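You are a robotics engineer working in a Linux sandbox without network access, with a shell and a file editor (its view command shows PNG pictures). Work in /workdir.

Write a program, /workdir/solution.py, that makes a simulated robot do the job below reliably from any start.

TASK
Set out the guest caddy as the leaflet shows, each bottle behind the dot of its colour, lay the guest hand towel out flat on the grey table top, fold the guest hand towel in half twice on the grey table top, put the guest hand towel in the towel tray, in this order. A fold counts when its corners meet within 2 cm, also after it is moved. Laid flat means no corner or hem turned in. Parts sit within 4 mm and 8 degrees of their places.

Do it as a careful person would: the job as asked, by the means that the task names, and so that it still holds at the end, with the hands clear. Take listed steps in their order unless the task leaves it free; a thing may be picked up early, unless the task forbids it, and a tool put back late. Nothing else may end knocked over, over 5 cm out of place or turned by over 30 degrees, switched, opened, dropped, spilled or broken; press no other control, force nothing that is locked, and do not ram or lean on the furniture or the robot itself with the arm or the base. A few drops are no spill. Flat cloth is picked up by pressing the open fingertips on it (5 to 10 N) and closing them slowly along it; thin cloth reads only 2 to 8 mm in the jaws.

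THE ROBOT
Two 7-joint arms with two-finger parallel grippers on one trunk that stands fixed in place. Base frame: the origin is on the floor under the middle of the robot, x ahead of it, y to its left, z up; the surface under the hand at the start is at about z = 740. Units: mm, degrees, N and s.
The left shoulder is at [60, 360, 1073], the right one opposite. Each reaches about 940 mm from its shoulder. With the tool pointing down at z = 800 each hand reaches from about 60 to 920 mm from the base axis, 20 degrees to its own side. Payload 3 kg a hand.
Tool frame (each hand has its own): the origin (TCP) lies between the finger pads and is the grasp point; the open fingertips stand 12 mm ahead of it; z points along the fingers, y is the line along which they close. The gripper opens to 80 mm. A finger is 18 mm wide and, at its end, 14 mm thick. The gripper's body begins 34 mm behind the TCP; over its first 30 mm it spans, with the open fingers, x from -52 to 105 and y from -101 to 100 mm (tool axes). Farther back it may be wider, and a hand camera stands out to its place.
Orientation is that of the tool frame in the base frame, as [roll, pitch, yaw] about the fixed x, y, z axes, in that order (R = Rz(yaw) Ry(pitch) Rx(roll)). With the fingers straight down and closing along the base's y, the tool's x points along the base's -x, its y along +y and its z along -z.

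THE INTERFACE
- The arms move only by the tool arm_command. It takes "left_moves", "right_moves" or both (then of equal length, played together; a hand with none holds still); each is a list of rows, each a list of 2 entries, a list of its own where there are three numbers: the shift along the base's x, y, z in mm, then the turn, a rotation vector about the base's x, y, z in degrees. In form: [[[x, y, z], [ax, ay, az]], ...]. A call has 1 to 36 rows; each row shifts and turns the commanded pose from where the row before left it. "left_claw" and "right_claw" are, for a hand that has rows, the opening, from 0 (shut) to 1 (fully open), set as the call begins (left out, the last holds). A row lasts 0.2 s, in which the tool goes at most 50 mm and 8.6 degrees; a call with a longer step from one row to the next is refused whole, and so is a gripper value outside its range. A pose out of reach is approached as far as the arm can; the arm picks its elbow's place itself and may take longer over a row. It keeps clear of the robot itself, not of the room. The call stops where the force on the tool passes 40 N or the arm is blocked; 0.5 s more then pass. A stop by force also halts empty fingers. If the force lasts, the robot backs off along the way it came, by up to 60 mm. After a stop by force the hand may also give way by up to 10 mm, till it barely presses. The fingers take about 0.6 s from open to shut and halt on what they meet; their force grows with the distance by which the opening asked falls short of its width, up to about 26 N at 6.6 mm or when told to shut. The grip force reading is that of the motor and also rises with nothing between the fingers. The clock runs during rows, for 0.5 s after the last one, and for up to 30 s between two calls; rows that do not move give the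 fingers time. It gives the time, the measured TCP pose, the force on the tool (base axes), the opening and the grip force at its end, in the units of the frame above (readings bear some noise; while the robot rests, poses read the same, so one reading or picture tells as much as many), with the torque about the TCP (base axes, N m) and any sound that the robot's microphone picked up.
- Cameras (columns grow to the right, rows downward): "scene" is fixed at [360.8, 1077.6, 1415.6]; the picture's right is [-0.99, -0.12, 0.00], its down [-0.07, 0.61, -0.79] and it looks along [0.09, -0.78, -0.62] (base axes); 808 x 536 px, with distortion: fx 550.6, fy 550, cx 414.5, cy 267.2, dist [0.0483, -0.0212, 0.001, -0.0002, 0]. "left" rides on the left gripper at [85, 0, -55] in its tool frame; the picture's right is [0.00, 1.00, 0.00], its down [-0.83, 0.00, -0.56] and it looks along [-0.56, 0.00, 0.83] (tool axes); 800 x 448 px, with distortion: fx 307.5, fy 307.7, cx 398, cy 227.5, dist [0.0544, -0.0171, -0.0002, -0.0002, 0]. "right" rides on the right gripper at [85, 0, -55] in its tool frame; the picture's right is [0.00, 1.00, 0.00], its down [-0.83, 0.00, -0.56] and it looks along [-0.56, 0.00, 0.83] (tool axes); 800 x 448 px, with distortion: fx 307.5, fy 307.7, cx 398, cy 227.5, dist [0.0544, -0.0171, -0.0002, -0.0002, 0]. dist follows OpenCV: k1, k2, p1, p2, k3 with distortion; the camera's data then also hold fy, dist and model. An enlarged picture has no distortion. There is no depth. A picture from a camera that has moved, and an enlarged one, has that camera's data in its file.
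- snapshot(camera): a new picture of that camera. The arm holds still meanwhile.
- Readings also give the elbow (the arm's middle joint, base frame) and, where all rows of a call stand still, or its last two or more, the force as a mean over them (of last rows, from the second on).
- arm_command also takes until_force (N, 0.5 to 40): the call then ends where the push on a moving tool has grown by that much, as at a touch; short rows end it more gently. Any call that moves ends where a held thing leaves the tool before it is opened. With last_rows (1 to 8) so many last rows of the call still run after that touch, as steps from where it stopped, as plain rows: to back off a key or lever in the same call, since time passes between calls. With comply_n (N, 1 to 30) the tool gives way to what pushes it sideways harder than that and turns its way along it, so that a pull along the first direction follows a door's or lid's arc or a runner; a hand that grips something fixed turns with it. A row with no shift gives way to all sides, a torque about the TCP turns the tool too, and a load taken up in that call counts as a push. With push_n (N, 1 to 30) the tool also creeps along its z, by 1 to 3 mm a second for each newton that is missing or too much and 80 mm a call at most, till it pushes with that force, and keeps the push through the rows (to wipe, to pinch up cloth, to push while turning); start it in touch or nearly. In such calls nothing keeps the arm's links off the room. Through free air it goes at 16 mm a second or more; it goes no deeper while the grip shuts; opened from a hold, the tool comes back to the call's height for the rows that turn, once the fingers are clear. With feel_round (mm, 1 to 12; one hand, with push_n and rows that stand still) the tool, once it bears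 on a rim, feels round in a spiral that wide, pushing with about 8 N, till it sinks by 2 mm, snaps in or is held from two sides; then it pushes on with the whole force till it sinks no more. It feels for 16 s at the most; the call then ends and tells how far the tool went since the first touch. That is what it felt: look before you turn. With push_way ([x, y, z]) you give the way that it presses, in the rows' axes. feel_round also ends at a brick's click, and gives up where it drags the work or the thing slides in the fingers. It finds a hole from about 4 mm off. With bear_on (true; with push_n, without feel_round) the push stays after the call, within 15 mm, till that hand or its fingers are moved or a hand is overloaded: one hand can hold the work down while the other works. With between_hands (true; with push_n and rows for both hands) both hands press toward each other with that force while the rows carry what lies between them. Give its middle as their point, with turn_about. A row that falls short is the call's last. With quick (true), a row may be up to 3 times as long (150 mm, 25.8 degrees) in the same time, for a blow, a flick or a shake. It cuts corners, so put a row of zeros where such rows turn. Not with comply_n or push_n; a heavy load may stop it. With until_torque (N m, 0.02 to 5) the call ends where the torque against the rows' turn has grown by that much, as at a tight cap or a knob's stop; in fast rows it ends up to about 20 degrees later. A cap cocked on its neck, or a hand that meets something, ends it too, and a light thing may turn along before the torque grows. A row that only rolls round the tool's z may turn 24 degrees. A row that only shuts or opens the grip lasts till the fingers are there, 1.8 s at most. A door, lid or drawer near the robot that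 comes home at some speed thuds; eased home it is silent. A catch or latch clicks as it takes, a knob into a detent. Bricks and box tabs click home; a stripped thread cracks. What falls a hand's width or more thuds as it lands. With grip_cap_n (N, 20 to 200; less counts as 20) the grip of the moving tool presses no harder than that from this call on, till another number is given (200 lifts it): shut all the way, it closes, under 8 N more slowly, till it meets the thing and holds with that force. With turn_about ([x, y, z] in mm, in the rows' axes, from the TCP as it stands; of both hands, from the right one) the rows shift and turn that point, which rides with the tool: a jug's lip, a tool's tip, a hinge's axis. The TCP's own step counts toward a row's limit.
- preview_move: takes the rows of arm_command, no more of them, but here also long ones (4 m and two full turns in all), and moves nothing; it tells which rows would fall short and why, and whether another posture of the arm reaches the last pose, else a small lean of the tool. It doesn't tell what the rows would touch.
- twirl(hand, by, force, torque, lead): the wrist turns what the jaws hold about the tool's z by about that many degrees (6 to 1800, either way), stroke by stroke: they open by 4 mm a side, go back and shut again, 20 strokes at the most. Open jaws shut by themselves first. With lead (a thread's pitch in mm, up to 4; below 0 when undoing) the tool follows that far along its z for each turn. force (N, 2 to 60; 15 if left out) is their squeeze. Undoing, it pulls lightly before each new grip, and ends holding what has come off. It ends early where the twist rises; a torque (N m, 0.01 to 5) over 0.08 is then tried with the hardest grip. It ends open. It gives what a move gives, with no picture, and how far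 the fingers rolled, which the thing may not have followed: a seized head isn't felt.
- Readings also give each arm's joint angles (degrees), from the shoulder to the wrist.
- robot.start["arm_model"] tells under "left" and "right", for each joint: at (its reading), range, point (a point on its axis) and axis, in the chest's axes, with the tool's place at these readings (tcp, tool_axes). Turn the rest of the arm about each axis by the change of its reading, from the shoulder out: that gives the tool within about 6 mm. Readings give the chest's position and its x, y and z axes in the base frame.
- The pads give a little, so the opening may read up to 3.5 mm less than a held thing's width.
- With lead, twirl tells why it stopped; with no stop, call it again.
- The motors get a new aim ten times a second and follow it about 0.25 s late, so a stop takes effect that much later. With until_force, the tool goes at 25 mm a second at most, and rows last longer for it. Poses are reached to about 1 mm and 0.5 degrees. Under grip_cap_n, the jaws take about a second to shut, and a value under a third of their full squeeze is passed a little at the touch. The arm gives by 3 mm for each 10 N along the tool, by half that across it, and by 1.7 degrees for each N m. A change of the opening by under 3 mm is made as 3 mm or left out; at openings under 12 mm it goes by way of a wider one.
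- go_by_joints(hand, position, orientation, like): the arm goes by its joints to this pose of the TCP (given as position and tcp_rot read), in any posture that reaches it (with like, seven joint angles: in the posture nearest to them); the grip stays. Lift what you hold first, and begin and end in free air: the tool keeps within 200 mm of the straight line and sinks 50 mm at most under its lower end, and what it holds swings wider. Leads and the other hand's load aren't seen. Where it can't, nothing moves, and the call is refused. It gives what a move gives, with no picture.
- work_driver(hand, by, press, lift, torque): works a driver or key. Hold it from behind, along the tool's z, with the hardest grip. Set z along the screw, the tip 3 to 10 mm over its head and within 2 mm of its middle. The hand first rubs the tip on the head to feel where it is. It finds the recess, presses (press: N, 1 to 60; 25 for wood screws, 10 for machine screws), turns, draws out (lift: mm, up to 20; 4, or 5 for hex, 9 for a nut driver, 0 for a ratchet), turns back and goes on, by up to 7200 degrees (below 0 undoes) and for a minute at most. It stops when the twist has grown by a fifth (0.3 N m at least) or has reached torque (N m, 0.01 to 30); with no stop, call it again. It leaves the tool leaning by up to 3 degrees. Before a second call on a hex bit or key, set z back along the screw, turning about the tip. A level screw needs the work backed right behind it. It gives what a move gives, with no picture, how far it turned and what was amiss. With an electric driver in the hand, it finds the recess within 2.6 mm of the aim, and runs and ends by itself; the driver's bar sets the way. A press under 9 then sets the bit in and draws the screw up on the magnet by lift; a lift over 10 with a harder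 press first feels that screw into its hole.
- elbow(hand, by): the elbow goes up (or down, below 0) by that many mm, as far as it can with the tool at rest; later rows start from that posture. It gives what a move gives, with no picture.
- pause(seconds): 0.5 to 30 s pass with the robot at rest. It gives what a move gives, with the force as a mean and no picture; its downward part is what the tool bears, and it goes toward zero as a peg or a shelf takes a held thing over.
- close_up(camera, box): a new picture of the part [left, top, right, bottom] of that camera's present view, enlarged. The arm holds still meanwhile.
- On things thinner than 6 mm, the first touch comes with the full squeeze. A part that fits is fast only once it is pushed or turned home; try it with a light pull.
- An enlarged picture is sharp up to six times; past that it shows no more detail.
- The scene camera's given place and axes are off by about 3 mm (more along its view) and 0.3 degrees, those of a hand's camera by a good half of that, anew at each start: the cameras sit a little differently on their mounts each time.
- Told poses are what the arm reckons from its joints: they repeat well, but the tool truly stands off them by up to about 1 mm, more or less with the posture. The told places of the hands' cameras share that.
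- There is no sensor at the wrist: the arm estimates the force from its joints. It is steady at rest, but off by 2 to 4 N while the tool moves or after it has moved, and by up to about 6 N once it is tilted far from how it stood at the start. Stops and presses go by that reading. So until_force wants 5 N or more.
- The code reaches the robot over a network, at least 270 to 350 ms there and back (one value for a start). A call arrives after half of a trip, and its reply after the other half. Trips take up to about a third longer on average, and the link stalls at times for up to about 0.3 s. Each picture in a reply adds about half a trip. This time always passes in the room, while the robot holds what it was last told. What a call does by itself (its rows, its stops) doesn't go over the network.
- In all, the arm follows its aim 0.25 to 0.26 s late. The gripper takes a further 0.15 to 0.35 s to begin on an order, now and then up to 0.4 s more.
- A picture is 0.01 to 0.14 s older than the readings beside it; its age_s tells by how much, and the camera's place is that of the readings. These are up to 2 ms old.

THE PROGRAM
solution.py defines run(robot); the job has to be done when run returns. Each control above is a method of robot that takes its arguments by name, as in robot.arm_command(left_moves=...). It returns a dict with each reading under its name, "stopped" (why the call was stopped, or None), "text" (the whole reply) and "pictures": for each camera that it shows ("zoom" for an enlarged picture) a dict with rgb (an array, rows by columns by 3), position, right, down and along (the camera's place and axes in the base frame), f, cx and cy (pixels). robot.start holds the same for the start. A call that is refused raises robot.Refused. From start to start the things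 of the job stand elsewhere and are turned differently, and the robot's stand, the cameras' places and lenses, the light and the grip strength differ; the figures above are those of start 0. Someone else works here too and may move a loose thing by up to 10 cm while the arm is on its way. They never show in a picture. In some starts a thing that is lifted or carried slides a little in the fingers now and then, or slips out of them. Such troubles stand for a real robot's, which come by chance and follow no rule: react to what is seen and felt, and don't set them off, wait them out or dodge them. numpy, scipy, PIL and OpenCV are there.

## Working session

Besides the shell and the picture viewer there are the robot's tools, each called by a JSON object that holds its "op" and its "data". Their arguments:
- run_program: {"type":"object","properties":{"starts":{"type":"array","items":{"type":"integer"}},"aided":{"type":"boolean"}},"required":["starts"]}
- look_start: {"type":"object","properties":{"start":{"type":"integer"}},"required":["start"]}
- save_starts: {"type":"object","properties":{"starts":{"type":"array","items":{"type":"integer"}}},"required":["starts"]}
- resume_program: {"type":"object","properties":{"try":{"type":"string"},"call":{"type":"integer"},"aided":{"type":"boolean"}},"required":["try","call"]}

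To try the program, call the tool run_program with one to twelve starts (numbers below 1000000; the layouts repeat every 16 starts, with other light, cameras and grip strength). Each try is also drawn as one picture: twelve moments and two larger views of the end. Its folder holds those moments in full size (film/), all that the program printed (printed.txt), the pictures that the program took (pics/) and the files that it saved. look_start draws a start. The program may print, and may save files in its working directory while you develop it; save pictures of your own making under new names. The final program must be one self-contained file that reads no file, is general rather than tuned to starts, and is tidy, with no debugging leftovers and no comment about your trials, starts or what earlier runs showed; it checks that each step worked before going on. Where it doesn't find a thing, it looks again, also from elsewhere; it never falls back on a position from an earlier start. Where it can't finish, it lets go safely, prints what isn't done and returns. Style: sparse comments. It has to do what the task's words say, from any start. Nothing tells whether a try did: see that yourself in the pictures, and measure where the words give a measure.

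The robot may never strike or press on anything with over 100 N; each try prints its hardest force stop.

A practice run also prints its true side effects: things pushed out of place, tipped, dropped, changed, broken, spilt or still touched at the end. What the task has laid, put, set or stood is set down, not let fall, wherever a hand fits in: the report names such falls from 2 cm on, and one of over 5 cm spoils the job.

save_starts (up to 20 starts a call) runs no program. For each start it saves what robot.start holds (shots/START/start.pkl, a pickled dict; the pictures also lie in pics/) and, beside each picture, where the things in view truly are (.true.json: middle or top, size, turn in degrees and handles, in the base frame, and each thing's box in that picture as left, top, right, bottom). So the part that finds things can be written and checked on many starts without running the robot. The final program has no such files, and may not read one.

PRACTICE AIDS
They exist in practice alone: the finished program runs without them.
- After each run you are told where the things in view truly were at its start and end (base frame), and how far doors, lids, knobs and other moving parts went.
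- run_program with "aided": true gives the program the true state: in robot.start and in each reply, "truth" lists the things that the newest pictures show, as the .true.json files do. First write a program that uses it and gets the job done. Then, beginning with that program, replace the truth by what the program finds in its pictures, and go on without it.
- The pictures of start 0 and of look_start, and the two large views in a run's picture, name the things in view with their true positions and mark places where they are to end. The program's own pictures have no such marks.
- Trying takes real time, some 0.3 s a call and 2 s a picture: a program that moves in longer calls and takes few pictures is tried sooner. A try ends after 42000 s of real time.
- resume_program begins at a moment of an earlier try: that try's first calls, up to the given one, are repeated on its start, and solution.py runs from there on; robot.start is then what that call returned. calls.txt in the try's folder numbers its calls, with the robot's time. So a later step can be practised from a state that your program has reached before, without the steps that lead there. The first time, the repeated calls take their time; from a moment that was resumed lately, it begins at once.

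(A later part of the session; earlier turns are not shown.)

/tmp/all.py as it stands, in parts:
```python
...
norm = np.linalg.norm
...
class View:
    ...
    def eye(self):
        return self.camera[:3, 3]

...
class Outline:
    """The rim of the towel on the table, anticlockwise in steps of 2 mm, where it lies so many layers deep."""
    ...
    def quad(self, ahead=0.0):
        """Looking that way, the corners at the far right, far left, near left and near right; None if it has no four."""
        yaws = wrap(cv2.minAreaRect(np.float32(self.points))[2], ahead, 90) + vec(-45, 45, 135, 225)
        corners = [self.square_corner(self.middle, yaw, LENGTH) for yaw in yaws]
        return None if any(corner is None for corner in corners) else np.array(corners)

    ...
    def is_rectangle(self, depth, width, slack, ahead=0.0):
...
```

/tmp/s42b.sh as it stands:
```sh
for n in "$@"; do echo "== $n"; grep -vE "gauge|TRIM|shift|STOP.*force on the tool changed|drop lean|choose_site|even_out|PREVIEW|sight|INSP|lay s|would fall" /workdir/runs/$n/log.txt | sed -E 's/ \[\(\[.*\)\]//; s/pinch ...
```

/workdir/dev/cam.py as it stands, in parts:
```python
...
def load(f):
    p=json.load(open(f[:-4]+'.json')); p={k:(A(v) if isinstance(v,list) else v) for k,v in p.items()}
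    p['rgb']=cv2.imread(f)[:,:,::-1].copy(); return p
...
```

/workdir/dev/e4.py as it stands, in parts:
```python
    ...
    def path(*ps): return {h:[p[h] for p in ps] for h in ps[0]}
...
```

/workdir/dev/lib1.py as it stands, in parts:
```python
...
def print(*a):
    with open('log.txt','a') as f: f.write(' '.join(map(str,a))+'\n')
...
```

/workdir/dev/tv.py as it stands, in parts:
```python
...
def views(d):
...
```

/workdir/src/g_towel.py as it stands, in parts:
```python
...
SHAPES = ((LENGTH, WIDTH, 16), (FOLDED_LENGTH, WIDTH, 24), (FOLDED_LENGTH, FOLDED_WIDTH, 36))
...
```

```bash
cd /workdir; sed -n 276,292p src/g_towel.py; bash /tmp/s42b.sh 042_start209 | cut -c1-140; bash /tmp/s42b.sh 042_start217 | cut -c1-140 | tail -45
```

```text
                       for (a, p), (b, q) in itertools.product(*untwisted)]
            while options:
                found.append(min(options, key=cost_of))
                options = [option for option in options if wrist_gap(option[1]) > wrist_gap(found[-1][1]) + 35]
        return [poses for cost, poses in sorted(found, key=cost_of)[:5] if cost < 170]

    def crosswise_site(self):
        """Where to lay a long hem so that both hands can then take the short one on the right."""
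        for shift in sorted(lattice((20, 100), (50, 130), step=40), key=norm):
            near = self.near + shift
            ends = [Corner(near + (x, -190), way(inward), 90.0, 0.0, 0) for x, inward in ((0, 45), (WIDTH, 135))]
            if self.hem_grips(*ends, SINGLE):
                return near
        return self.near + (60, 70)

    def plain_grip(self, outline, wanted):
        """A pose for pinching a pleat out of the cloth, well inside the outline and near the wanted spot."""
== 042_start209
20.3 look a0.32 False [[708,-6|43],[769,61|43],[714,187|43],[489,79|51]] 0.32 819.0
   hems 23:5.2 3-:6.6 3-:6.9 -3:7.0
41.9 True  L1/1 d34 gap[5.1,3.6]
49.2 taut 124.61   
74.5 look a0.96 [411,292,403,299] [[842,-74|43],[831,222|43],[424,211|43],[438,-53|43]]
96.2 True  L1/1 d34 gap[4.6,4.8]
128.5 True  L2/1 d48 gap[5.9,6.3]
152.2 True  L2/1 d48 gap[6.3,6.3]
160.7 ERR1 0 [-31,14,2] [7,21,17]
171.2 look a0.51 [208,299,208,305] [[602,-75|43],[604,219|43],[573,233|45],[609,-54|60]]
   hems --:3.9 --:5.9 --:6.4 --:7.4
193.3 True  L2/1 d48 gap[5.3,6.3]
208.3 look a0.49 [204,306,190,302] [[603,-68|43],[582,227|43],[554,243|43],[608,-35|58]]
   hems --:3.6 --:5.9 --:6.1 0-:7.3
230.9 True  L2/1 d48 gap[5.3,6.3]
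245.8 look a0.50 [199,316,191,302] [[602,-62|43],[568,231|43],[555,243|43],[599,-28|56]]
   hems --:2.9 --:5.6 0-:5.7 --:5.7
262.5 pleat -> True  [10.3] [[527,202,760,0,0,0]] 
285.4 shake_out -> None   
299.4 look a0.37 [323,87,314,199] [[698,104|44],[477,-78|50],[438,-95|43],[662,77|43]]
   hems 20:5.8 23:6.0 --:6.1 --:6.5
319.9 True  L1/1 d34 gap[4.8,3.4]
332.3 taut 188.41   
354.7 look a0.48 False [[499,342|46],[629,119|75],[453,-74|46],[716,14|43]]
   hems 30:5.9 -0:6.0 0-:6.3 3-:6.9
376.2 True  L1/1 d34 gap[3.8,4.0]
387.7 taut 187.33   
411.3 look a0.86 [310,398,241,397] [[474,321|51],[749,289|49],[702,-104|43],[468,-72|50]]
   hems 03:5.4 32:5.6 -3:5.8 2-:6.0
  STOP 171 429.9  (left hand): the held thing left the tool
433.1 True  L1/1 d34 gap[2.9,3.4]
445.2 taut 185.92   
469.0 look a0.85 [304,397,246,400] [[478,317|46],[750,292|49],[708,-102|50],[468,-74|48]]
   hems 03:5.5 32:5.5 -3:5.7 0-:6.3
489.6 True  L1/1 d34 gap[3.8,3.2]
501.1 taut 188.14   
528.7 look a0.94 [286,395,294,402] [[483,323|48],[744,314|49],[756,-88|43],[463,-73|46]]
   hems 32:3.2 03:5.0 10:5.7 -3:5.7
549.1 True  L1/1 d34 gap[3.6,3.2]
560.2 taut 188.28   
582.8 look a0.88 [290,393,260,402] [[481,327|48],[745,312|49],[726,-89|43],[469,-67|45]]
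   hems 32:5.1 03:5.2 -3:5.6 10:6.0
604.6 True  L1/1 d34 gap[3.8,3.2]
616.0 taut 188.37   
640.1 look a0.90 [289,395,268,401] [[483,326|48],[748,313|49],[734,-89|43],[470,-69|46]]
   hems 32:4.5 03:4.9 -3:5.6 10:5.6
661.7 True  L1/1 d34 gap[3.6,3.2]
672.8 taut 188.34   
699.3 look a0.92 [286,396,279,403] [[482,328|49],[747,314|49],[738,-89|43],[462,-68|45]]
   hems 32:4.0 03:4.7 10:5.1 0-:5.7
720.5 True  L1/1 d34 gap[3.4,3.2]
732.4 taut 188.05   
746.0 GIVEUP time
746.0 DONE False
213.2 look a0.24 [207,151,202,144] [[523,187|67],[543,181|43],[537,191|49],[542,188|53]]
233.5 True  L4/1 d44 gap[10.4]
239.7 look a0.25 [206,153,207,144] [[524,166|76],[546,169|43],[544,179|48],[541,174|55]]
257.7 True  L4/1 d44 gap[13.5]
263.9 look a0.25 [207,155,207,144] [[529,145|83],[549,157|43],[548,168|48],[540,156|54]]
282.3 True  L4/1 d44 gap[8.6]
289.5 look a0.25 [207,155,207,144] [[536,134|64],[556,138|43],[556,148|49],[556,134|53]]
292.4 ERR2 False 29.1 [[0,10,9],[0,-4,13],[-20,-4,24]] 24
295.3 look a0.25 [207,154,207,144] [[536,134|64],[556,138|43],[556,148|49],[556,134|53]]
   hems --:7.0 --:7.5 --:7.6 --:7.6
310.2 True  L4/2 d60 gap[9.9]
319.6 unfold -> None   
333.2 look a0.35 [109,300,229,211] [[445,-187|43],[549,89|43],[443,-187|64],[463,-185|55]]
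   hems 31:5.3 31:5.9 1-:6.7 1-:7.5
354.3 True  L1/1 d34 gap[8.6,4.8]
365.9 taut 174.93   
388.1 look a0.64 [271,403,148,334] [[655,167|43],[422,294|43],[355,-105|43],[401,-139|46]]
   hems 01:5.3 12:5.8 -0:6.0 -2:6.0
408.7 True  L1/1 d34 gap[5.3,4.6]
417.0 taut 129.58   
441.9 look a1.00 [409,296,415,298] [[361,-115|48],[357,180|47],[766,188|44],[775,-111|43]]
461.9 True  L1/1 d34 gap[3.0,4.4]
479.5 ERR1 0 [-19,7,10] [-13,23,18]
491.4 look a0.52 [196,306,213,308] [[541,-90|61],[552,190|54],[571,183|44],[554,-113|43]]
   hems --:3.7 32:5.6 3-:5.7 --:5.9
510.9 True  L2/1 d48 gap[4.9,3.6]
516.4 taut 125.46   
540.9 look a0.98 [417,290,408,296] [[327,-94|43],[354,191|43],[769,158|45],[732,-138|44]]
560.1 True  L1/1 d34 gap[4.8,4.8]
577.4 ERR1 0 [2,18,8] [3,16,6]
586.8 look a0.51 [190,313,209,308] [[545,-97|49],[566,197|52],[564,179|44],[542,-113|43]]
   hems --:3.9 31:4.4 --:5.9 -1:6.0
606.9 True  L2/1 d48 gap[6.5,5.5]
620.0 look a0.51 [183,316,208,305] [[533,-92|49],[560,201|46],[556,181|43],[540,-113|43]]
   hems --:3.0 31:4.5 --:5.6 --:5.9
639.1 True  L1/1 d34 gap[5.3,5.3]
645.7 taut 130.78   
673.4 look a0.53 [200,301,223,298] [[552,-102|43],[524,194|43],[535,163|43],[511,-133|43]]
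   hems --:3.2 01:3.6 --:5.7 -0:5.7
693.4 True  L2/1 d48 gap[7.4,12.5]
711.3 look a0.52 [195,300,215,296] [[555,-102|43],[531,193|43],[541,162|43],[517,-132|43]]
   hems --:3.1 01:3.8 --:5.7 --:6.1
731.4 True  L2/1 d48 gap[13.3,5.5]
735.8 GIVEUP time
735.8 DONE False
```

```bash
cd /workdir; grep -hE "look a(0.9[5-9]|1.0)" runs/042_start*/log.txt runs/041_start*/log.txt | cut -c1-170 | head -50; python - <<'E'
import json,glob
d=json.load(open(sorted(glob.glob('/workdir/runs/042_start224/truth_*.json'))[8]))
for t in (d if isinstance(d,list) else d.get('things',[])):
    if 'towel' in t.get('name',''): print(t)
E
```

```text
35 91.5 look a0.99 [408, 292, 414, 297] [[788, 132, 743], [778, 428, 743], [374, 428, 743], [375, 145, 743]] 1.0 751.0
234 646.6 look a1.00 [418, 293, 412, 299] [[793, 414, 746], [765, 120, 743], [359, 154, 743], [378, 446, 746]] 1.0 748.0
28 74.5 look a0.96 [411, 292, 403, 299] [[842, -74, 743], [831, 222, 743], [424, 211, 743], [438, -53, 743]] 0.97 762.0
29 77.8 look a0.99 [408, 296, 415, 296] [[790, -64, 743], [777, 231, 743], [371, 231, 743], [375, -59, 746]] 0.99 751.0
32 85.8 look a1.00 [416, 298, 412, 296] [[835, 369, 745], [830, 74, 743], [422, 69, 752], [420, 362, 752]] 1.0 755.0
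280 697.2 look a0.98 [411, 292, 406, 299] [[809, 362, 748], [800, 66, 743], [400, 74, 745], [402, 361, 755]] 1.0 756.0
34 85.8 look a0.99 [412, 291, 415, 297] [[802, 173, 743], [801, -123, 743], [386, -121, 745], [390, 168, 754]] 1.0 756.0
268 621.8 look a0.99 [411, 293, 411, 297] [[411, 160, 743], [417, -130, 744], [827, -130, 743], [821, 168, 743]] 1.0 748.0
31 87.0 look a0.99 [408, 294, 417, 297] [[765, -30, 743], [765, 267, 743], [361, 268, 746], [349, -18, 743]] 1.0 750.0
271 650.6 look a1.00 [411, 294, 414, 298] [[356, 263, 743], [356, -21, 743], [769, -31, 743], [763, 265, 746]] 0.97 751.0
28 71.8 look a0.98 [410, 291, 408, 297] [[748, -141, 743], [769, 155, 743], [361, 171, 751], [343, -109, 743]] 0.99 753.0
209 441.9 look a1.00 [409, 296, 415, 298] [[361, -115, 748], [357, 180, 747], [766, 188, 744], [775, -111, 743]] 0.99 749.0
257 540.9 look a0.98 [417, 290, 408, 296] [[327, -94, 743], [354, 191, 743], [769, 158, 745], [732, -138, 744]] 1.0 752.0
28 78.2 look a0.98 [404, 292, 410, 295] [[837, -95, 743], [823, 200, 743], [420, 196, 743], [425, -92, 744]] 1.0 749.0
229 547.4 look a0.98 [403, 293, 413, 298] [[832, -72, 743], [803, 223, 743], [405, 191, 749], [420, -101, 747]] 1.0 756.0
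28 73.7 look a0.98 [409, 292, 407, 296] [[797, -190, 743], [810, 105, 743], [402, 112, 743], [392, -174, 743]] 1.0 752.0
99 218.7 look a1.00 [413, 296, 414, 296] [[812, -184, 743], [813, 110, 743], [400, 109, 750], [398, -185, 744]] 0.99 750.0
237 541.9 look a1.00 [415, 295, 415, 298] [[831, -163, 743], [812, 132, 749], [400, 117, 745], [416, -178, 743]] 1.0 749.0
313 717.0 look a0.98 [403, 293, 415, 298] [[813, -174, 743], [806, 125, 743], [403, 115, 752], [398, -171, 743]] 0.99 752.0
31 90.4 look a0.97 [415, 288, 415, 296] [[790, 41, 743], [781, 335, 743], [369, 315, 743], [374, 40, 748]] 0.97 759.0
238 583.5 look a0.99 [411, 291, 415, 298] [[777, 361, 748], [806, 66, 743], [395, 34, 749], [379, 321, 757]] 0.99 757.0
296 709.6 look a1.00 [416, 294, 415, 298] [[758, 317, 748], [738, 22, 743], [329, 44, 749], [351, 334, 757]] 1.0 757.0
37 93.4 look a0.99 [411, 291, 415, 295] [[769, 385, 745], [777, 93, 743], [367, 95, 754], [358, 380, 743]] 0.99 754.0
98 224.7 look a0.98 [401, 294, 416, 299] [[728, 383, 744], [720, 84, 743], [306, 100, 746], [327, 389, 743]] 0.99 759.0
100 227.2 look a0.98 [401, 294, 415, 299] [[728, 383, 744], [720, 84, 743], [306, 100, 746], [327, 389, 743]] 0.99 759.0
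102 229.0 look a0.98 [400, 294, 415, 299] [[728, 383, 744], [720, 84, 743], [306, 100, 746], [327, 389, 743]] 0.99 759.0
104 230.8 look a0.98 [400, 294, 414, 299] [[728, 383, 744], [720, 84, 743], [306, 100, 746], [327, 389, 743]] 0.99 759.0
106 232.6 look a0.98 [401, 294, 415, 299] [[728, 383, 744], [720, 84, 743], [306, 100, 746], [327, 389, 743]] 0.99 759.0
165 407.2 look a1.00 [417, 296, 408, 299] [[327, 371, 745], [338, 81, 751], [742, 77, 743], [746, 376, 745]] 1.0 751.0
34 97.8 look a1.00 [416, 294, 411, 297] [[786, 124, 746], [796, 419, 743], [382, 427, 745], [378, 139, 748]] 1.0 748.0
107 256.0 look a0.99 [413, 290, 415, 298] [[748, 95, 745], [787, 390, 743], [377, 435, 743], [341, 155, 754]] 1.0 754.0
288 602.3 look a0.98 [410, 289, 408, 296] [[748, 117, 743], [773, 410, 743], [366, 424, 743], [344, 141, 750]] 0.99 750.0
334 713.7 look a0.98 [409, 291, 409, 296] [[737, 109, 743], [773, 401, 743], [367, 439, 744], [331, 153, 746]] 0.99 748.0
250 468.9 look a0.95 [407, 288, 408, 295] [[824, -137, 743], [817, 157, 743], [411, 150, 745], [418, -120, 744]] 0.96 759.0
274 542.1 look a0.99 [407, 292, 411, 296] [[787, -157, 743], [774, 138, 743], [370, 128, 743], [376, -156, 752]] 1.0 752.0
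435 964.9 look a0.98 [399, 291, 414, 297] [[799, 94, 743], [761, 388, 743], [365, 359, 743], [385, 72, 749]] 0.99 757.0
305 630.8 look a0.98 [409, 291, 416, 300] [[428, 181, 743], [427, -103, 743], [843, -110, 743], [830, 188, 747]] 0.99 753.0
350 732.3 look a1.00 [413, 296, 413, 298] [[420, 173, 752], [418, -119, 743], [831, -123, 743], [830, 173, 749]] 0.99 752.0
396 837.4 look a0.98 [408, 290, 418, 298] [[381, 154, 743], [422, -132, 743], [835, -76, 743], [783, 218, 748]] 1.0 748.0
241 489.8 look a0.97 [397, 292, 413, 296] [[805, -383, 743], [798, -87, 743], [405, -93, 743], [394, -375, 743]] 0.97 759.0
285 597.6 look a0.98 [410, 290, 414, 297] [[821, -373, 743], [800, -77, 743], [394, -90, 747], [409, -375, 743]] 1.0 751.0
331 704.4 look a0.98 [411, 288, 416, 298] [[839, -339, 743], [786, -45, 743], [382, -107, 743], [425, -386, 743]] 0.99 748.0
294 564.7 look a0.96 [414, 295, 392, 296] [[737, -142, 743], [745, 153, 743], [332, 146, 751], [348, -126, 743]] 0.97 764.0
339 691.1 look a0.99 [413, 293, 416, 300] [[739, 161, 744], [731, -136, 748], [319, -120, 737], [328, 167, 738]] 0.99 751.0
385 795.6 look a1.01 [414, 294, 418, 299] [[736, 167, 745], [735, -131, 746], [323, -130, 743], [321, 160, 733]] 1.0 747.0
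433 904.4 look a0.97 [388, 293, 415, 298] [[710, 196, 747], [732, -100, 746], [319, -121, 738], [321, 166, 706]] 0.98 748.0
370 739.9 look a0.99 [409, 293, 414, 296] [[838, -147, 743], [828, 148, 743], [421, 142, 747], [424, -145, 747]] 1.0 751.0
240 456.2 look a0.99 [404, 293, 410, 295] [[780, -190, 743], [772, 105, 743], [371, 95, 743], [370, -192, 753]] 0.97 753.0
496 978.0 look a1.00 [417, 297, 406, 296] [[611, -104, 743], [619, 189, 743], [204, 185, 743], [208, -107, 747]] 1.0 753.0
253 518.7 look a1.00 [412, 297, 414, 297] [[777, 381, 746], [784, 88, 743], [373, 86, 752], [367, 374, 753]] 1.0 755.0
{'name': 'guest hand towel', 'centre': [456.0, 256.0, 792.0], 'corners': [[386.0, 108.0, 743.0], [594.0, 105.0, 746.0], [596.0, 399.0, 743.0], [392.0, 408.0, 745.0]], 'top_z': 928.0, 'own_corners': [[594.0, 105.0, 746.0], [596.0, 399.0, 743.0], [421.0, 401.0, 927.0], [412.0, 123.0, 924.0]], 'lies_open': 0.51}
{'name': 'towel tray', 'centre': [496.0, 592.0, 757.0], 'size': [220.0, 290.0, 35.0], 'yaw': -86.0, 'tilt': 0, 'foot_top_z': [740.0, 775.0]}
```

```bash
cd /workdir; ls dev | head -80; ls runs/042_start220/pics | head; cat runs/042_start220/pics/$(ls runs/042_start220/pics | grep json | head -1); sed -n 1,80p src/b_sight.py; grep -ln "json.load" dev/*.py | head
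```

```text
a.png
a1.png
a2.png
b.png
c1.py
c2.py
c3.py
c4.py
cam.py
cv.py
data.py
dbg.py
e1.py
e2.py
e3.py
e4.py
e5.py
e6.py
e7.py
e8.py
e9.py
edge1.py
edge2.py
f1.py
f2.py
f3.py
f4.py
f5.py
f6.py
f7.py
f8.py
f9.py
fake.py
faketowel.py
g1.py
g10.py
g11.py
g2.py
g3.py
g4.py
g5.py
g6.py
g7.py
g8.py
g9.py
h1.py
hems0.py
iv.py
iv2.py
iv3.py
layouts.py
lays.py
lg.sh
lib0.py
lib1.py
lib2.py
lk.py
lt.sh
map.py
mk.sh
mont.py
o1.txt
o2.txt
over1.py
over2.py
p21.py
r0.py
r1.py
r2.py
replay.py
sig.py
sitemap.py
sites.py
snap.py
sp.py
t1.py
t10.py
t2.py
t3.py
t4.py
000_left.json
000_left.png
000_right.json
000_right.png
000_scene.json
000_scene.png
006_right.json
006_right.png
008_right.json
008_right.png
{"position": [419.9, 188.9, 1071.0], "right": [0.0012, 1.0, 0.0002], "down": [0.8278, -0.0011, 0.5609], "along": [0.5609, -0.0006, -0.8278], "f": 307.5, "cx": 398.0, "cy": 227.5, "fy": 307.7, "dist": [0.0544, -0.0171, -0.0002, -0.0002, 0], "model": "radial", "age_s": 0.024}# ---------------------------------------------------------------- pictures

# Hue, its tolerance and least saturation, in the plane (log R/G, log B/G) with the table at 0.
COLOURS = {"pink": (15, 20, 0.22), "purple": (62, 22, 0.22), "teal": (180, 20, 0.2), "green": (-137, 20, 0.25),
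           "yellow": (-83, 12, 0.45), "wood": (-61, 14, 0.33), "cream": (-72, 36, 0.06)}
OPPONENT = np.float32([[0.33, 0.34, 0.33], [1, -1, 0], [0, 0.8, -0.8]])
EDGE_HALF = 0.03


class View:
    """A picture, balanced so that the table is grey with brightness 1, and its camera."""

    def __init__(self, picture, tint=np.float32(1), shift=(0, 0, 0)):
        self.camera = rigid(np.column_stack([picture[k] for k in ("right", "down", "along")]), picture["position"])
        self.camera[:3, 3] = carry(self.camera, shift)
        self.focal, self.centre = vec(picture["f"], picture.get("fy", picture["f"])), vec(picture["cx"], picture["cy"])
        self.dist = vec(picture.get("dist", np.zeros(5)))
        rgb = (picture["rgb"].astype(np.float32) + 3) / tint
        soft = cv2.GaussianBlur(rgb, (0, 0), 1.0)
        red, blue = np.log(soft[..., 0] / soft[..., 1]), np.log(soft[..., 2] / soft[..., 1])
        self.hue, self.saturation = np.degrees(np.arctan2(blue, red)), np.hypot(red, blue)
        plain = soft[:290, :, 1][self.saturation[:290] < 0.05]
        level = np.median(plain) if plain.size > 2000 else 170.0
        self.bright = soft[..., 1] / level
        self.image = cv2.GaussianBlur(rgb / level, (0, 0), 0.7) @ OPPONENT.T
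        self.open = np.ones(self.hue.shape, np.uint8)
        self.open[:2] = self.open[-2:] = self.open[:, :2] = self.open[:, -2:] = 0
        self.masks, self.slopes = {}, None

    @property
    def eye(self):
        return self.camera[:3, 3]

    def pixels(self, points):
        local = (points - self.eye) @ self.camera[:3, :3]
        flat = local[..., :2] / np.maximum(local[..., 2:], 1)
        r2 = np.minimum((flat ** 2).sum(-1, keepdims=True), 3)
        bent = flat * (1 + r2 * (self.dist[0] + r2 * self.dist[1]) + 2 * flat @ self.dist[[3, 2], None])
        return (bent + r2 * self.dist[[3, 2]]) * self.focal + self.centre

    def onto(self, pixels, z):
        """Where the rays through these pixels meet the height z."""
        lens = np.array([[self.focal[0], 0, self.centre[0]], [0, self.focal[1], self.centre[1]], [0, 0, 1]])
        flat = cv2.undistortPoints(np.asarray(pixels, float).reshape(-1, 1, 2), lens, self.dist)
        rays = at_height(flat.reshape(-1, 2), 1) @ self.camera[:3, :3].T
        return self.eye[:2] + rays[:, :2] * (z - self.eye[2]) / np.minimum(rays[:, 2:], -0.02)

    def index(self, pixels):
        rows, columns = self.open.shape
        return (np.clip(pixels[..., 1] + 0.5, 0, rows - 1).astype(int),
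                np.clip(pixels[..., 0] + 0.5, 0, columns - 1).astype(int))

    def hide(self, points):
        """Takes what lies behind this convex body out of the view."""
        points = points[(points - self.eye) @ self.camera[:3, 2] > 15]
        if len(points) > 2:
            cv2.fillConvexPoly(self.open, cv2.convexHull(np.int32(self.pixels(points).clip(-4000, 4000))), 0)

    def without(self, bodies):
        view = copy.copy(self)
        view.open = self.open.copy()
        for body in bodies:
            view.hide(body)
        return view

    def mask(self, colour):
        if colour not in self.masks:
            if colour == "table":
                found = (self.saturation < 0.07) & (self.bright > 0.45) & (self.bright < 1.3)
            elif colour == "white":
                found = (self.saturation < 0.2) & (self.bright > 1.13)
            elif colour == "pale":
                ground = cv2.medianBlur(np.uint8(self.bright.clip(0, 1.7) * 150), 151) / 150
                found = (self.bright > 1.04 * ground) & (self.saturation < 0.13)
            elif colour == "ridge":
                size = int(9 * self.focal[0] / max(self.eye[2] - 825, 100)) | 1
                kernel = cv2.getStructuringElement(cv2.MORPH_ELLIPSE, (size + 2, size + 2))
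                found = (cv2.morphologyEx(self.bright, cv2.MORPH_TOPHAT, kernel) > 0.04) & (self.saturation < 0.2)
            else:
                hue, tolerance, least = COLOURS[colour]
dev/cam.py
dev/data.py
dev/g5.py
dev/layouts.py
dev/replay.py
dev/snap.py
dev/tv.py
```

```bash
cd /workdir; cat dev/tv.py; cat dev/lib0.py | head -30; sed -n '/^class Eyes/,/^class /p' src/b_sight.py | head -70; sed -n 1,12p runs/042_start220/calls.txt | cut -c1-120; ls runs/042_start220/pics | grep png | head -20
```

```text
import sys
exec(open('/workdir/dev/t10.py').read().split("if __na"+"me__")[0])
# usage: tv.py run start[,start] [size] : outline + truth overlay of each towel view
def views(d):
    s=int(d.split('start')[1]); pics={h:loadpic(f'{d}/pics/000_{h}.png') for h in HANDS}
    st=dict(pictures=pics)
    for h in HANDS:
        p=pics[h]; cam=np.column_stack([p[k] for k in('right','down','along')]); loc=np.array([[0,1,0],[-.829,0,-.559],[-.559,0,.829]]).T
        R=cam@loc.T; st[h+'_tcp_rot']=Rotation.from_matrix(R).as_euler('xyz',degrees=True); st[h+'_position']=vec(p['position'])-R@CAMERA_AT; st[h+'_finger_gap']=80
    E=Eyes(Arms(R0(shot(s)[0] if s in SHOTS else st)))
    ts=sorted(glob.glob(d+'/truth_*.json')); fs=sorted(f for f in glob.glob(d+'/pics/*.png') if '/000_' not in f)
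    for i,f in enumerate(fs):
        p=loadpic(f); h='left' if 'left' in f else 'right'; v=View(p,E.tint[h],E.shift[h]); v.pic=p; v.C=None; v.name=f'{s}:{os.path.basename(f)[:5]}'; v.hand=h
        if len(ts)==len(fs):
            T={t['name']:t for t in json.load(open(ts[i])) if 'centre' in t}; v.name=f'{s}:{ts[i][-8:-5]}{h[0]}'; v.T=T
            if 'guest hand towel' in T: v.C=np.array(T['guest hand towel']['own_corners'],float)
        v.tool=v.camera@np.linalg.inv(np.linalg.inv(E.arms.frame(h))@E.first[h].camera)
        for fg in np.split(fingers(80),2): v.hide(carry(v.tool,fg))
        yield v
if __name__=='__main__':
    ims=[]; size=int(sys.argv[3]) if len(sys.argv)>3 else 300
    for s in sys.argv[2].split(','):
        for v in list(views(f'/workdir/runs/{sys.argv[1]}_start{s}'))[2:]:
            o=Outline(v)
            if o.area and v.eye[2]>1080: ims.append(show(v,o,v.C,size))
    sheet(ims,1800//size)
import math, time, pickle
import numpy as np
import cv2
from scipy.spatial.transform import Rotation as Rot
A=np.array
CAMP=A([85.,0,-55])
def down(yaw=0,pitch=0,roll=0):
    # pitch>0: fingers swing toward the camera side (camera looks more steeply down)
    return Rot.from_euler('z',yaw,degrees=True).as_matrix()@Rot.from_euler('y',pitch,degrees=True).as_matrix()@Rot.from_euler('x',roll,degrees=True).as_matrix()@np.diag([-1.,1,-1])
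class Bot:
    def __init__(s,robot):
        s.r=robot; s.last=robot.start; s.n=0
    def pose(s,h):
        return A(s.last[h+'_position'],float),Rot.from_euler('xyz',s.last[h+'_tcp_rot'],degrees=True).as_matrix()
    def cmd(s,**k):
        s.last=s.r.arm_command(**k)
        if s.last['stopped']: print('STOP',s.last['stopped'])
        return s.last
    def go(s,goals,step=40,turn=8,claw=None,n=1,**k):
        d={}
        for h,(p,R) in goals.items():
            p0,R0=s.pose(h)
            if R is None: R=R0
            d[h]=(A(p,float)-p0,Rot.from_matrix(R@R0.T).as_rotvec(degrees=True))
            n=max(n,math.ceil(np.linalg.norm(d[h][0])/step),math.ceil(np.linalg.norm(d[h][1])/turn))
        left=n
        while left:
            m=min(36,left); left-=m
            a={h+'_moves':[[list(map(float,v[0]/n)),list(map(float,v[1]/n))]]*m for h,v in d.items()}
            if claw is not None: a.update({h+'_claw':claw/80 for h in d})
class Eyes:
    """The hand cameras; the place of each is set right by the sight of its own finger pads."""

    def __init__(self, arms):
        self.arms, self.tint, self.shift, self.first = arms, {}, {}, {}
        for hand in HANDS:
            picture, tool = arms.robot.start["pictures"][hand], arms.frame(hand)
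            self.tint[hand] = table_tint(picture)
            view = View(picture, self.tint[hand])
            seen, score = fit(PADS, tool, [view], [slide(*f) for f in zip(view.camera[:3, :3].T, (7, 7, 12))])
            self.shift[hand] = ((tool - seen)[:3, 3] @ view.camera[:3, :3] + PADS_BIAS) * (score > 0.45)
            self.first[hand] = self.view(hand, picture)

    def view(self, hand, picture):
        view = View(picture, self.tint[hand], self.shift[hand])
        for each in HANDS:
            for finger in np.split(fingers(self.arms.gap(each)), 2):
                view.hide(carry(self.arms.frame(each), finger))
        view.hide(carry(self.arms.frame(OTHER[hand]), PALM))
        return view

    def look(self, hand):
        return self.view(hand, self.arms.robot.snapshot(camera=hand)["pictures"][hand])


1 5.5 s arm_command
2 8.2 s go_by_joints
3 11.0 s arm_command
4 11.3 s snapshot
5 14.1 s arm_command
6 14.4 s snapshot
7 17.0 s snapshot
8 20.1 s preview_move
9 23.4 s arm_command
10 26.0 s go_by_joints
11 30.0 s arm_command
12 30.3 s snapshot
000_left.png
000_right.png
000_scene.png
006_right.png
008_right.png
009_left.png
017_left.png
044_left.png
048_left.png
049_right.png
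061_left.png
062_right.png
064_left.png
065_right.png
072_left.png
073_right.png
078_left.png
083_left.png
084_right.png
095_left.png
```

```bash
cd /workdir/dev; cat > flat1.py <<'E'
import sys
exec(open('/workdir/dev/tv.py').read().split("if __na"+"me__")[0])
rows=[]
for d in sorted(sum((glob.glob(f'/workdir/runs/{r}_start*') for r in sys.argv[1:]),[])):
    if not os.path.isdir(d+'/pics'): continue
    try:
      for v in views(d):
        if v.eye[2]<1150 or v.C is None: continue
        o=Outline(v)
        if o.area<0.9 or o.seen.mean()<.99: continue
        q=o.quad()
        if q is None: continue
        C=v.C; s=norm(C-np.roll(C,1,0),axis=1); s2=norm((C-np.roll(C,1,0))[:,:2],axis=1)
        short=np.sort(s2)[:2]; long=np.sort(s2)[2:]
        L=norm(q-np.roll(q,1,0),axis=1)
        blunt=[norm(o.points-c,axis=1).min() for c in q]
        # true corner: how far inside the outline's quad corner
        inside=[norm(C[:,:2]-c,axis=1).min() for c in q]
        t=v.T['guest hand towel']
        rows.append((max(inside),f"{os.path.basename(d)} {v.name[-4:]} ok{int(o.is_rectangle(*SHAPES[0]))} a{o.area:.3f} L{np.int32(L.round())} blunt{np.int32(np.round(blunt))} | in{np.int32(np.round(inside))} true{int(short[0])},{int(long[0])} open{t['lies_open']} top{t['top_z']}"))
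    except Exception as e: print(d,e)
for _,r in sorted(rows): print(r)
E
(timeout 550 python flat1.py 042 > /tmp/flat42.txt &  timeout 550 python flat1.py 041 040 > /tmp/flat41.txt; wait); cat /tmp/flat42.txt /tmp/flat41.txt
```

```text
/workdir/runs/042_start208 name 'SHAPES' is not defined
/workdir/runs/042_start209 name 'SHAPES' is not defined
/workdir/runs/042_start210 name 'SHAPES' is not defined
/workdir/runs/042_start211 name 'SHAPES' is not defined
/workdir/runs/042_start214 name 'SHAPES' is not defined
/workdir/runs/042_start215 name 'SHAPES' is not defined
/workdir/runs/042_start217 name 'SHAPES' is not defined
/workdir/runs/042_start218 name 'SHAPES' is not defined
/workdir/runs/042_start219 name 'SHAPES' is not defined
/workdir/runs/042_start220 name 'SHAPES' is not defined
/workdir/runs/042_start222 name 'SHAPES' is not defined
/workdir/runs/042_start224 name 'SHAPES' is not defined
```

```bash
cd /workdir/dev; sed -i 's/^rows=\[\]/rows=[]; SHAPES=[(411,297,16)]/' flat1.py; timeout 550 python flat1.py 042; ls -d ../runs/0[34]*/pics | cut -d_ -f1 | uniq -c; head -5 t10.py
```

```text
042_start214 268r ok1 a0.997 L[412 298 412 294] blunt[4 5 5 2] | in[2 3 2 3] true290,410 open1.0 top748.0
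042_start219 099r ok1 a1.008 L[414 296 414 297] blunt[4 4 3 2] | in[1 2 3 2] true294,413 open0.99 top750.0
042_start219 237r ok1 a1.002 L[416 299 416 296] blunt[5 5 2 3] | in[2 3 1 1] true295,412 open1.0 top749.0
042_start214 034r ok1 a0.994 L[416 297 412 292] blunt[5 4 2 2] | in[3 2 2 2] true289,412 open1.0 top756.0
042_start222 106l ok1 a0.986 L[415 299 401 294] blunt[4 3 3 3] | in[1 2 3 2] true289,401 open0.99 top759.0
042_start218 028r ok1 a0.984 L[411 295 405 292] blunt[3 6 4 1] | in[3 4 3 1] true288,403 open1.0 top749.0
042_start222 102l ok1 a0.986 L[415 299 401 294] blunt[4 4 4 3] | in[1 2 4 2] true289,401 open0.99 top759.0
042_start211 032l ok1 a1.000 L[412 296 417 298] blunt[5 4 3 2] | in[2 1 4 4] true293,408 open1.0 top755.0
042_start222 100l ok1 a0.986 L[416 299 401 295] blunt[5 3 4 3] | in[0 2 4 2] true289,401 open0.99 top759.0
042_start222 098l ok1 a0.987 L[416 299 401 295] blunt[5 3 4 3] | in[1 2 5 2] true289,401 open0.99 top759.0
042_start222 104l ok1 a0.985 L[415 299 401 294] blunt[4 3 4 3] | in[2 3 5 2] true289,401 open0.99 top759.0
042_start208 234l ok1 a1.003 L[412 299 418 293] blunt[4 5 3 5] | in[1 4 2 5] true292,407 open1.0 top748.0
042_start218 229r ok1 a0.983 L[414 299 403 294] blunt[6 5 4 1] | in[5 3 3 2] true292,399 open1.0 top756.0
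042_start210 029l ok1 a0.991 L[415 296 409 296] blunt[4 6 4 4] | in[3 1 3 5] true290,406 open0.99 top751.0
042_start208 035l ok1 a0.987 L[414 297 408 292] blunt[4 6 4 6] | in[1 4 4 5] true283,404 open1.0 top751.0
042_start219 313r ok1 a0.987 L[416 299 404 294] blunt[4 3 3 5] | in[1 2 3 5] true286,403 open0.99 top752.0
042_start222 037l ok1 a0.993 L[416 295 412 291] blunt[5 3 5 3] | in[1 3 5 5] true285,410 open0.99 top754.0
042_start219 028r ok1 a0.989 L[408 296 410 292] blunt[4 5 4 5] | in[1 0 3 5] true286,405 open1.0 top752.0
042_start217 209r ok1 a1.000 L[415 299 410 296] blunt[4 4 3 3] | in[4 1 4 6] true295,409 open0.99 top749.0
042_start217 257r ok1 a0.987 L[408 296 418 291] blunt[3 5 5 3] | in[4 2 6 5] true286,407 open1.0 top752.0
042_start222 165l ok1 a1.005 L[408 300 418 296] blunt[4 2 2 4] | in[1 3 2 6] true290,404 open1.0 top751.0
042_start220 296l ok1 a1.000 L[415 298 416 294] blunt[6 4 3 3] | in[3 3 7 3] true290,407 open1.0 top757.0
042_start211 280l ok1 a0.987 L[406 299 412 292] blunt[5 5 2 5] | in[3 2 5 7] true287,400 open1.0 top756.0
042_start215 031l ok1 a0.995 L[417 298 408 294] blunt[4 5 5 5] | in[3 2 7 5] true286,404 open1.0 top750.0
042_start215 271l ok1 a1.001 L[415 298 411 294] blunt[4 4 2 8] | in[1 3 4 7] true284,407 open0.97 top751.0
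042_start224 034l ok1 a1.000 L[411 298 416 294] blunt[3 6 3 6] | in[6 4 2 8] true288,408 open1.0 top748.0
042_start217 028r ok1 a0.983 L[409 298 411 292] blunt[4 6 5 6] | in[2 1 8 7] true280,406 open0.99 top753.0
042_start220 238l ok1 a0.987 L[415 298 411 291] blunt[6 4 4 2] | in[2 3 8 2] true287,400 open0.99 top757.0
042_start220 031l ok1 a0.971 L[415 296 415 288] blunt[3 6 6 7] | in[2 2 5 8] true275,412 open0.97 top759.0
042_start224 107l ok1 a0.995 L[416 299 414 290] blunt[4 5 2 5] | in[ 5  4  3 10] true282,411 open1.0 top754.0
042_start209 256l ok0 a0.921 L[279 404 287 396] blunt[ 5 13  6  2] | in[ 2 16  6  1] true265,396 open0.9 top786.0
042_start215 231l ok0 a0.909 L[360 299 415 291] blunt[ 6  4  3 10] | in[ 4  5  5 18] true285,339 open0.91 top770.0
042_start209 201l ok0 a0.945 L[294 403 286 396] blunt[ 5 15  7  2] | in[ 2 20  6  2] true261,396 open0.93 top790.0
042_start220 216l ok0 a0.943 L[288 419 302 407] blunt[4 6 7 5] | in[ 1 24 19  3] true279,387 open0.93 top782.0
042_start209 028l ok1 a0.964 L[403 300 411 292] blunt[ 5  6  5 14] | in[ 2  3  3 25] true264,404 open0.97 top762.0
     12 ../runs/042
exec(open('/workdir/dev/t5.py').read()); exec(open('/workdir/src/f_outline.py').read())
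def towel_views(d):
    s=int(d.split('start')[1])
    if s not in SHOTS: return
    E=eyes_of(s); L=[l for l in open(d+'/log.txt') if re.match(r'(dragged|laid|fold1|fold2|nopinch|apex|apex2|down2|hang|in|end|lifted|back) ',l)]
```

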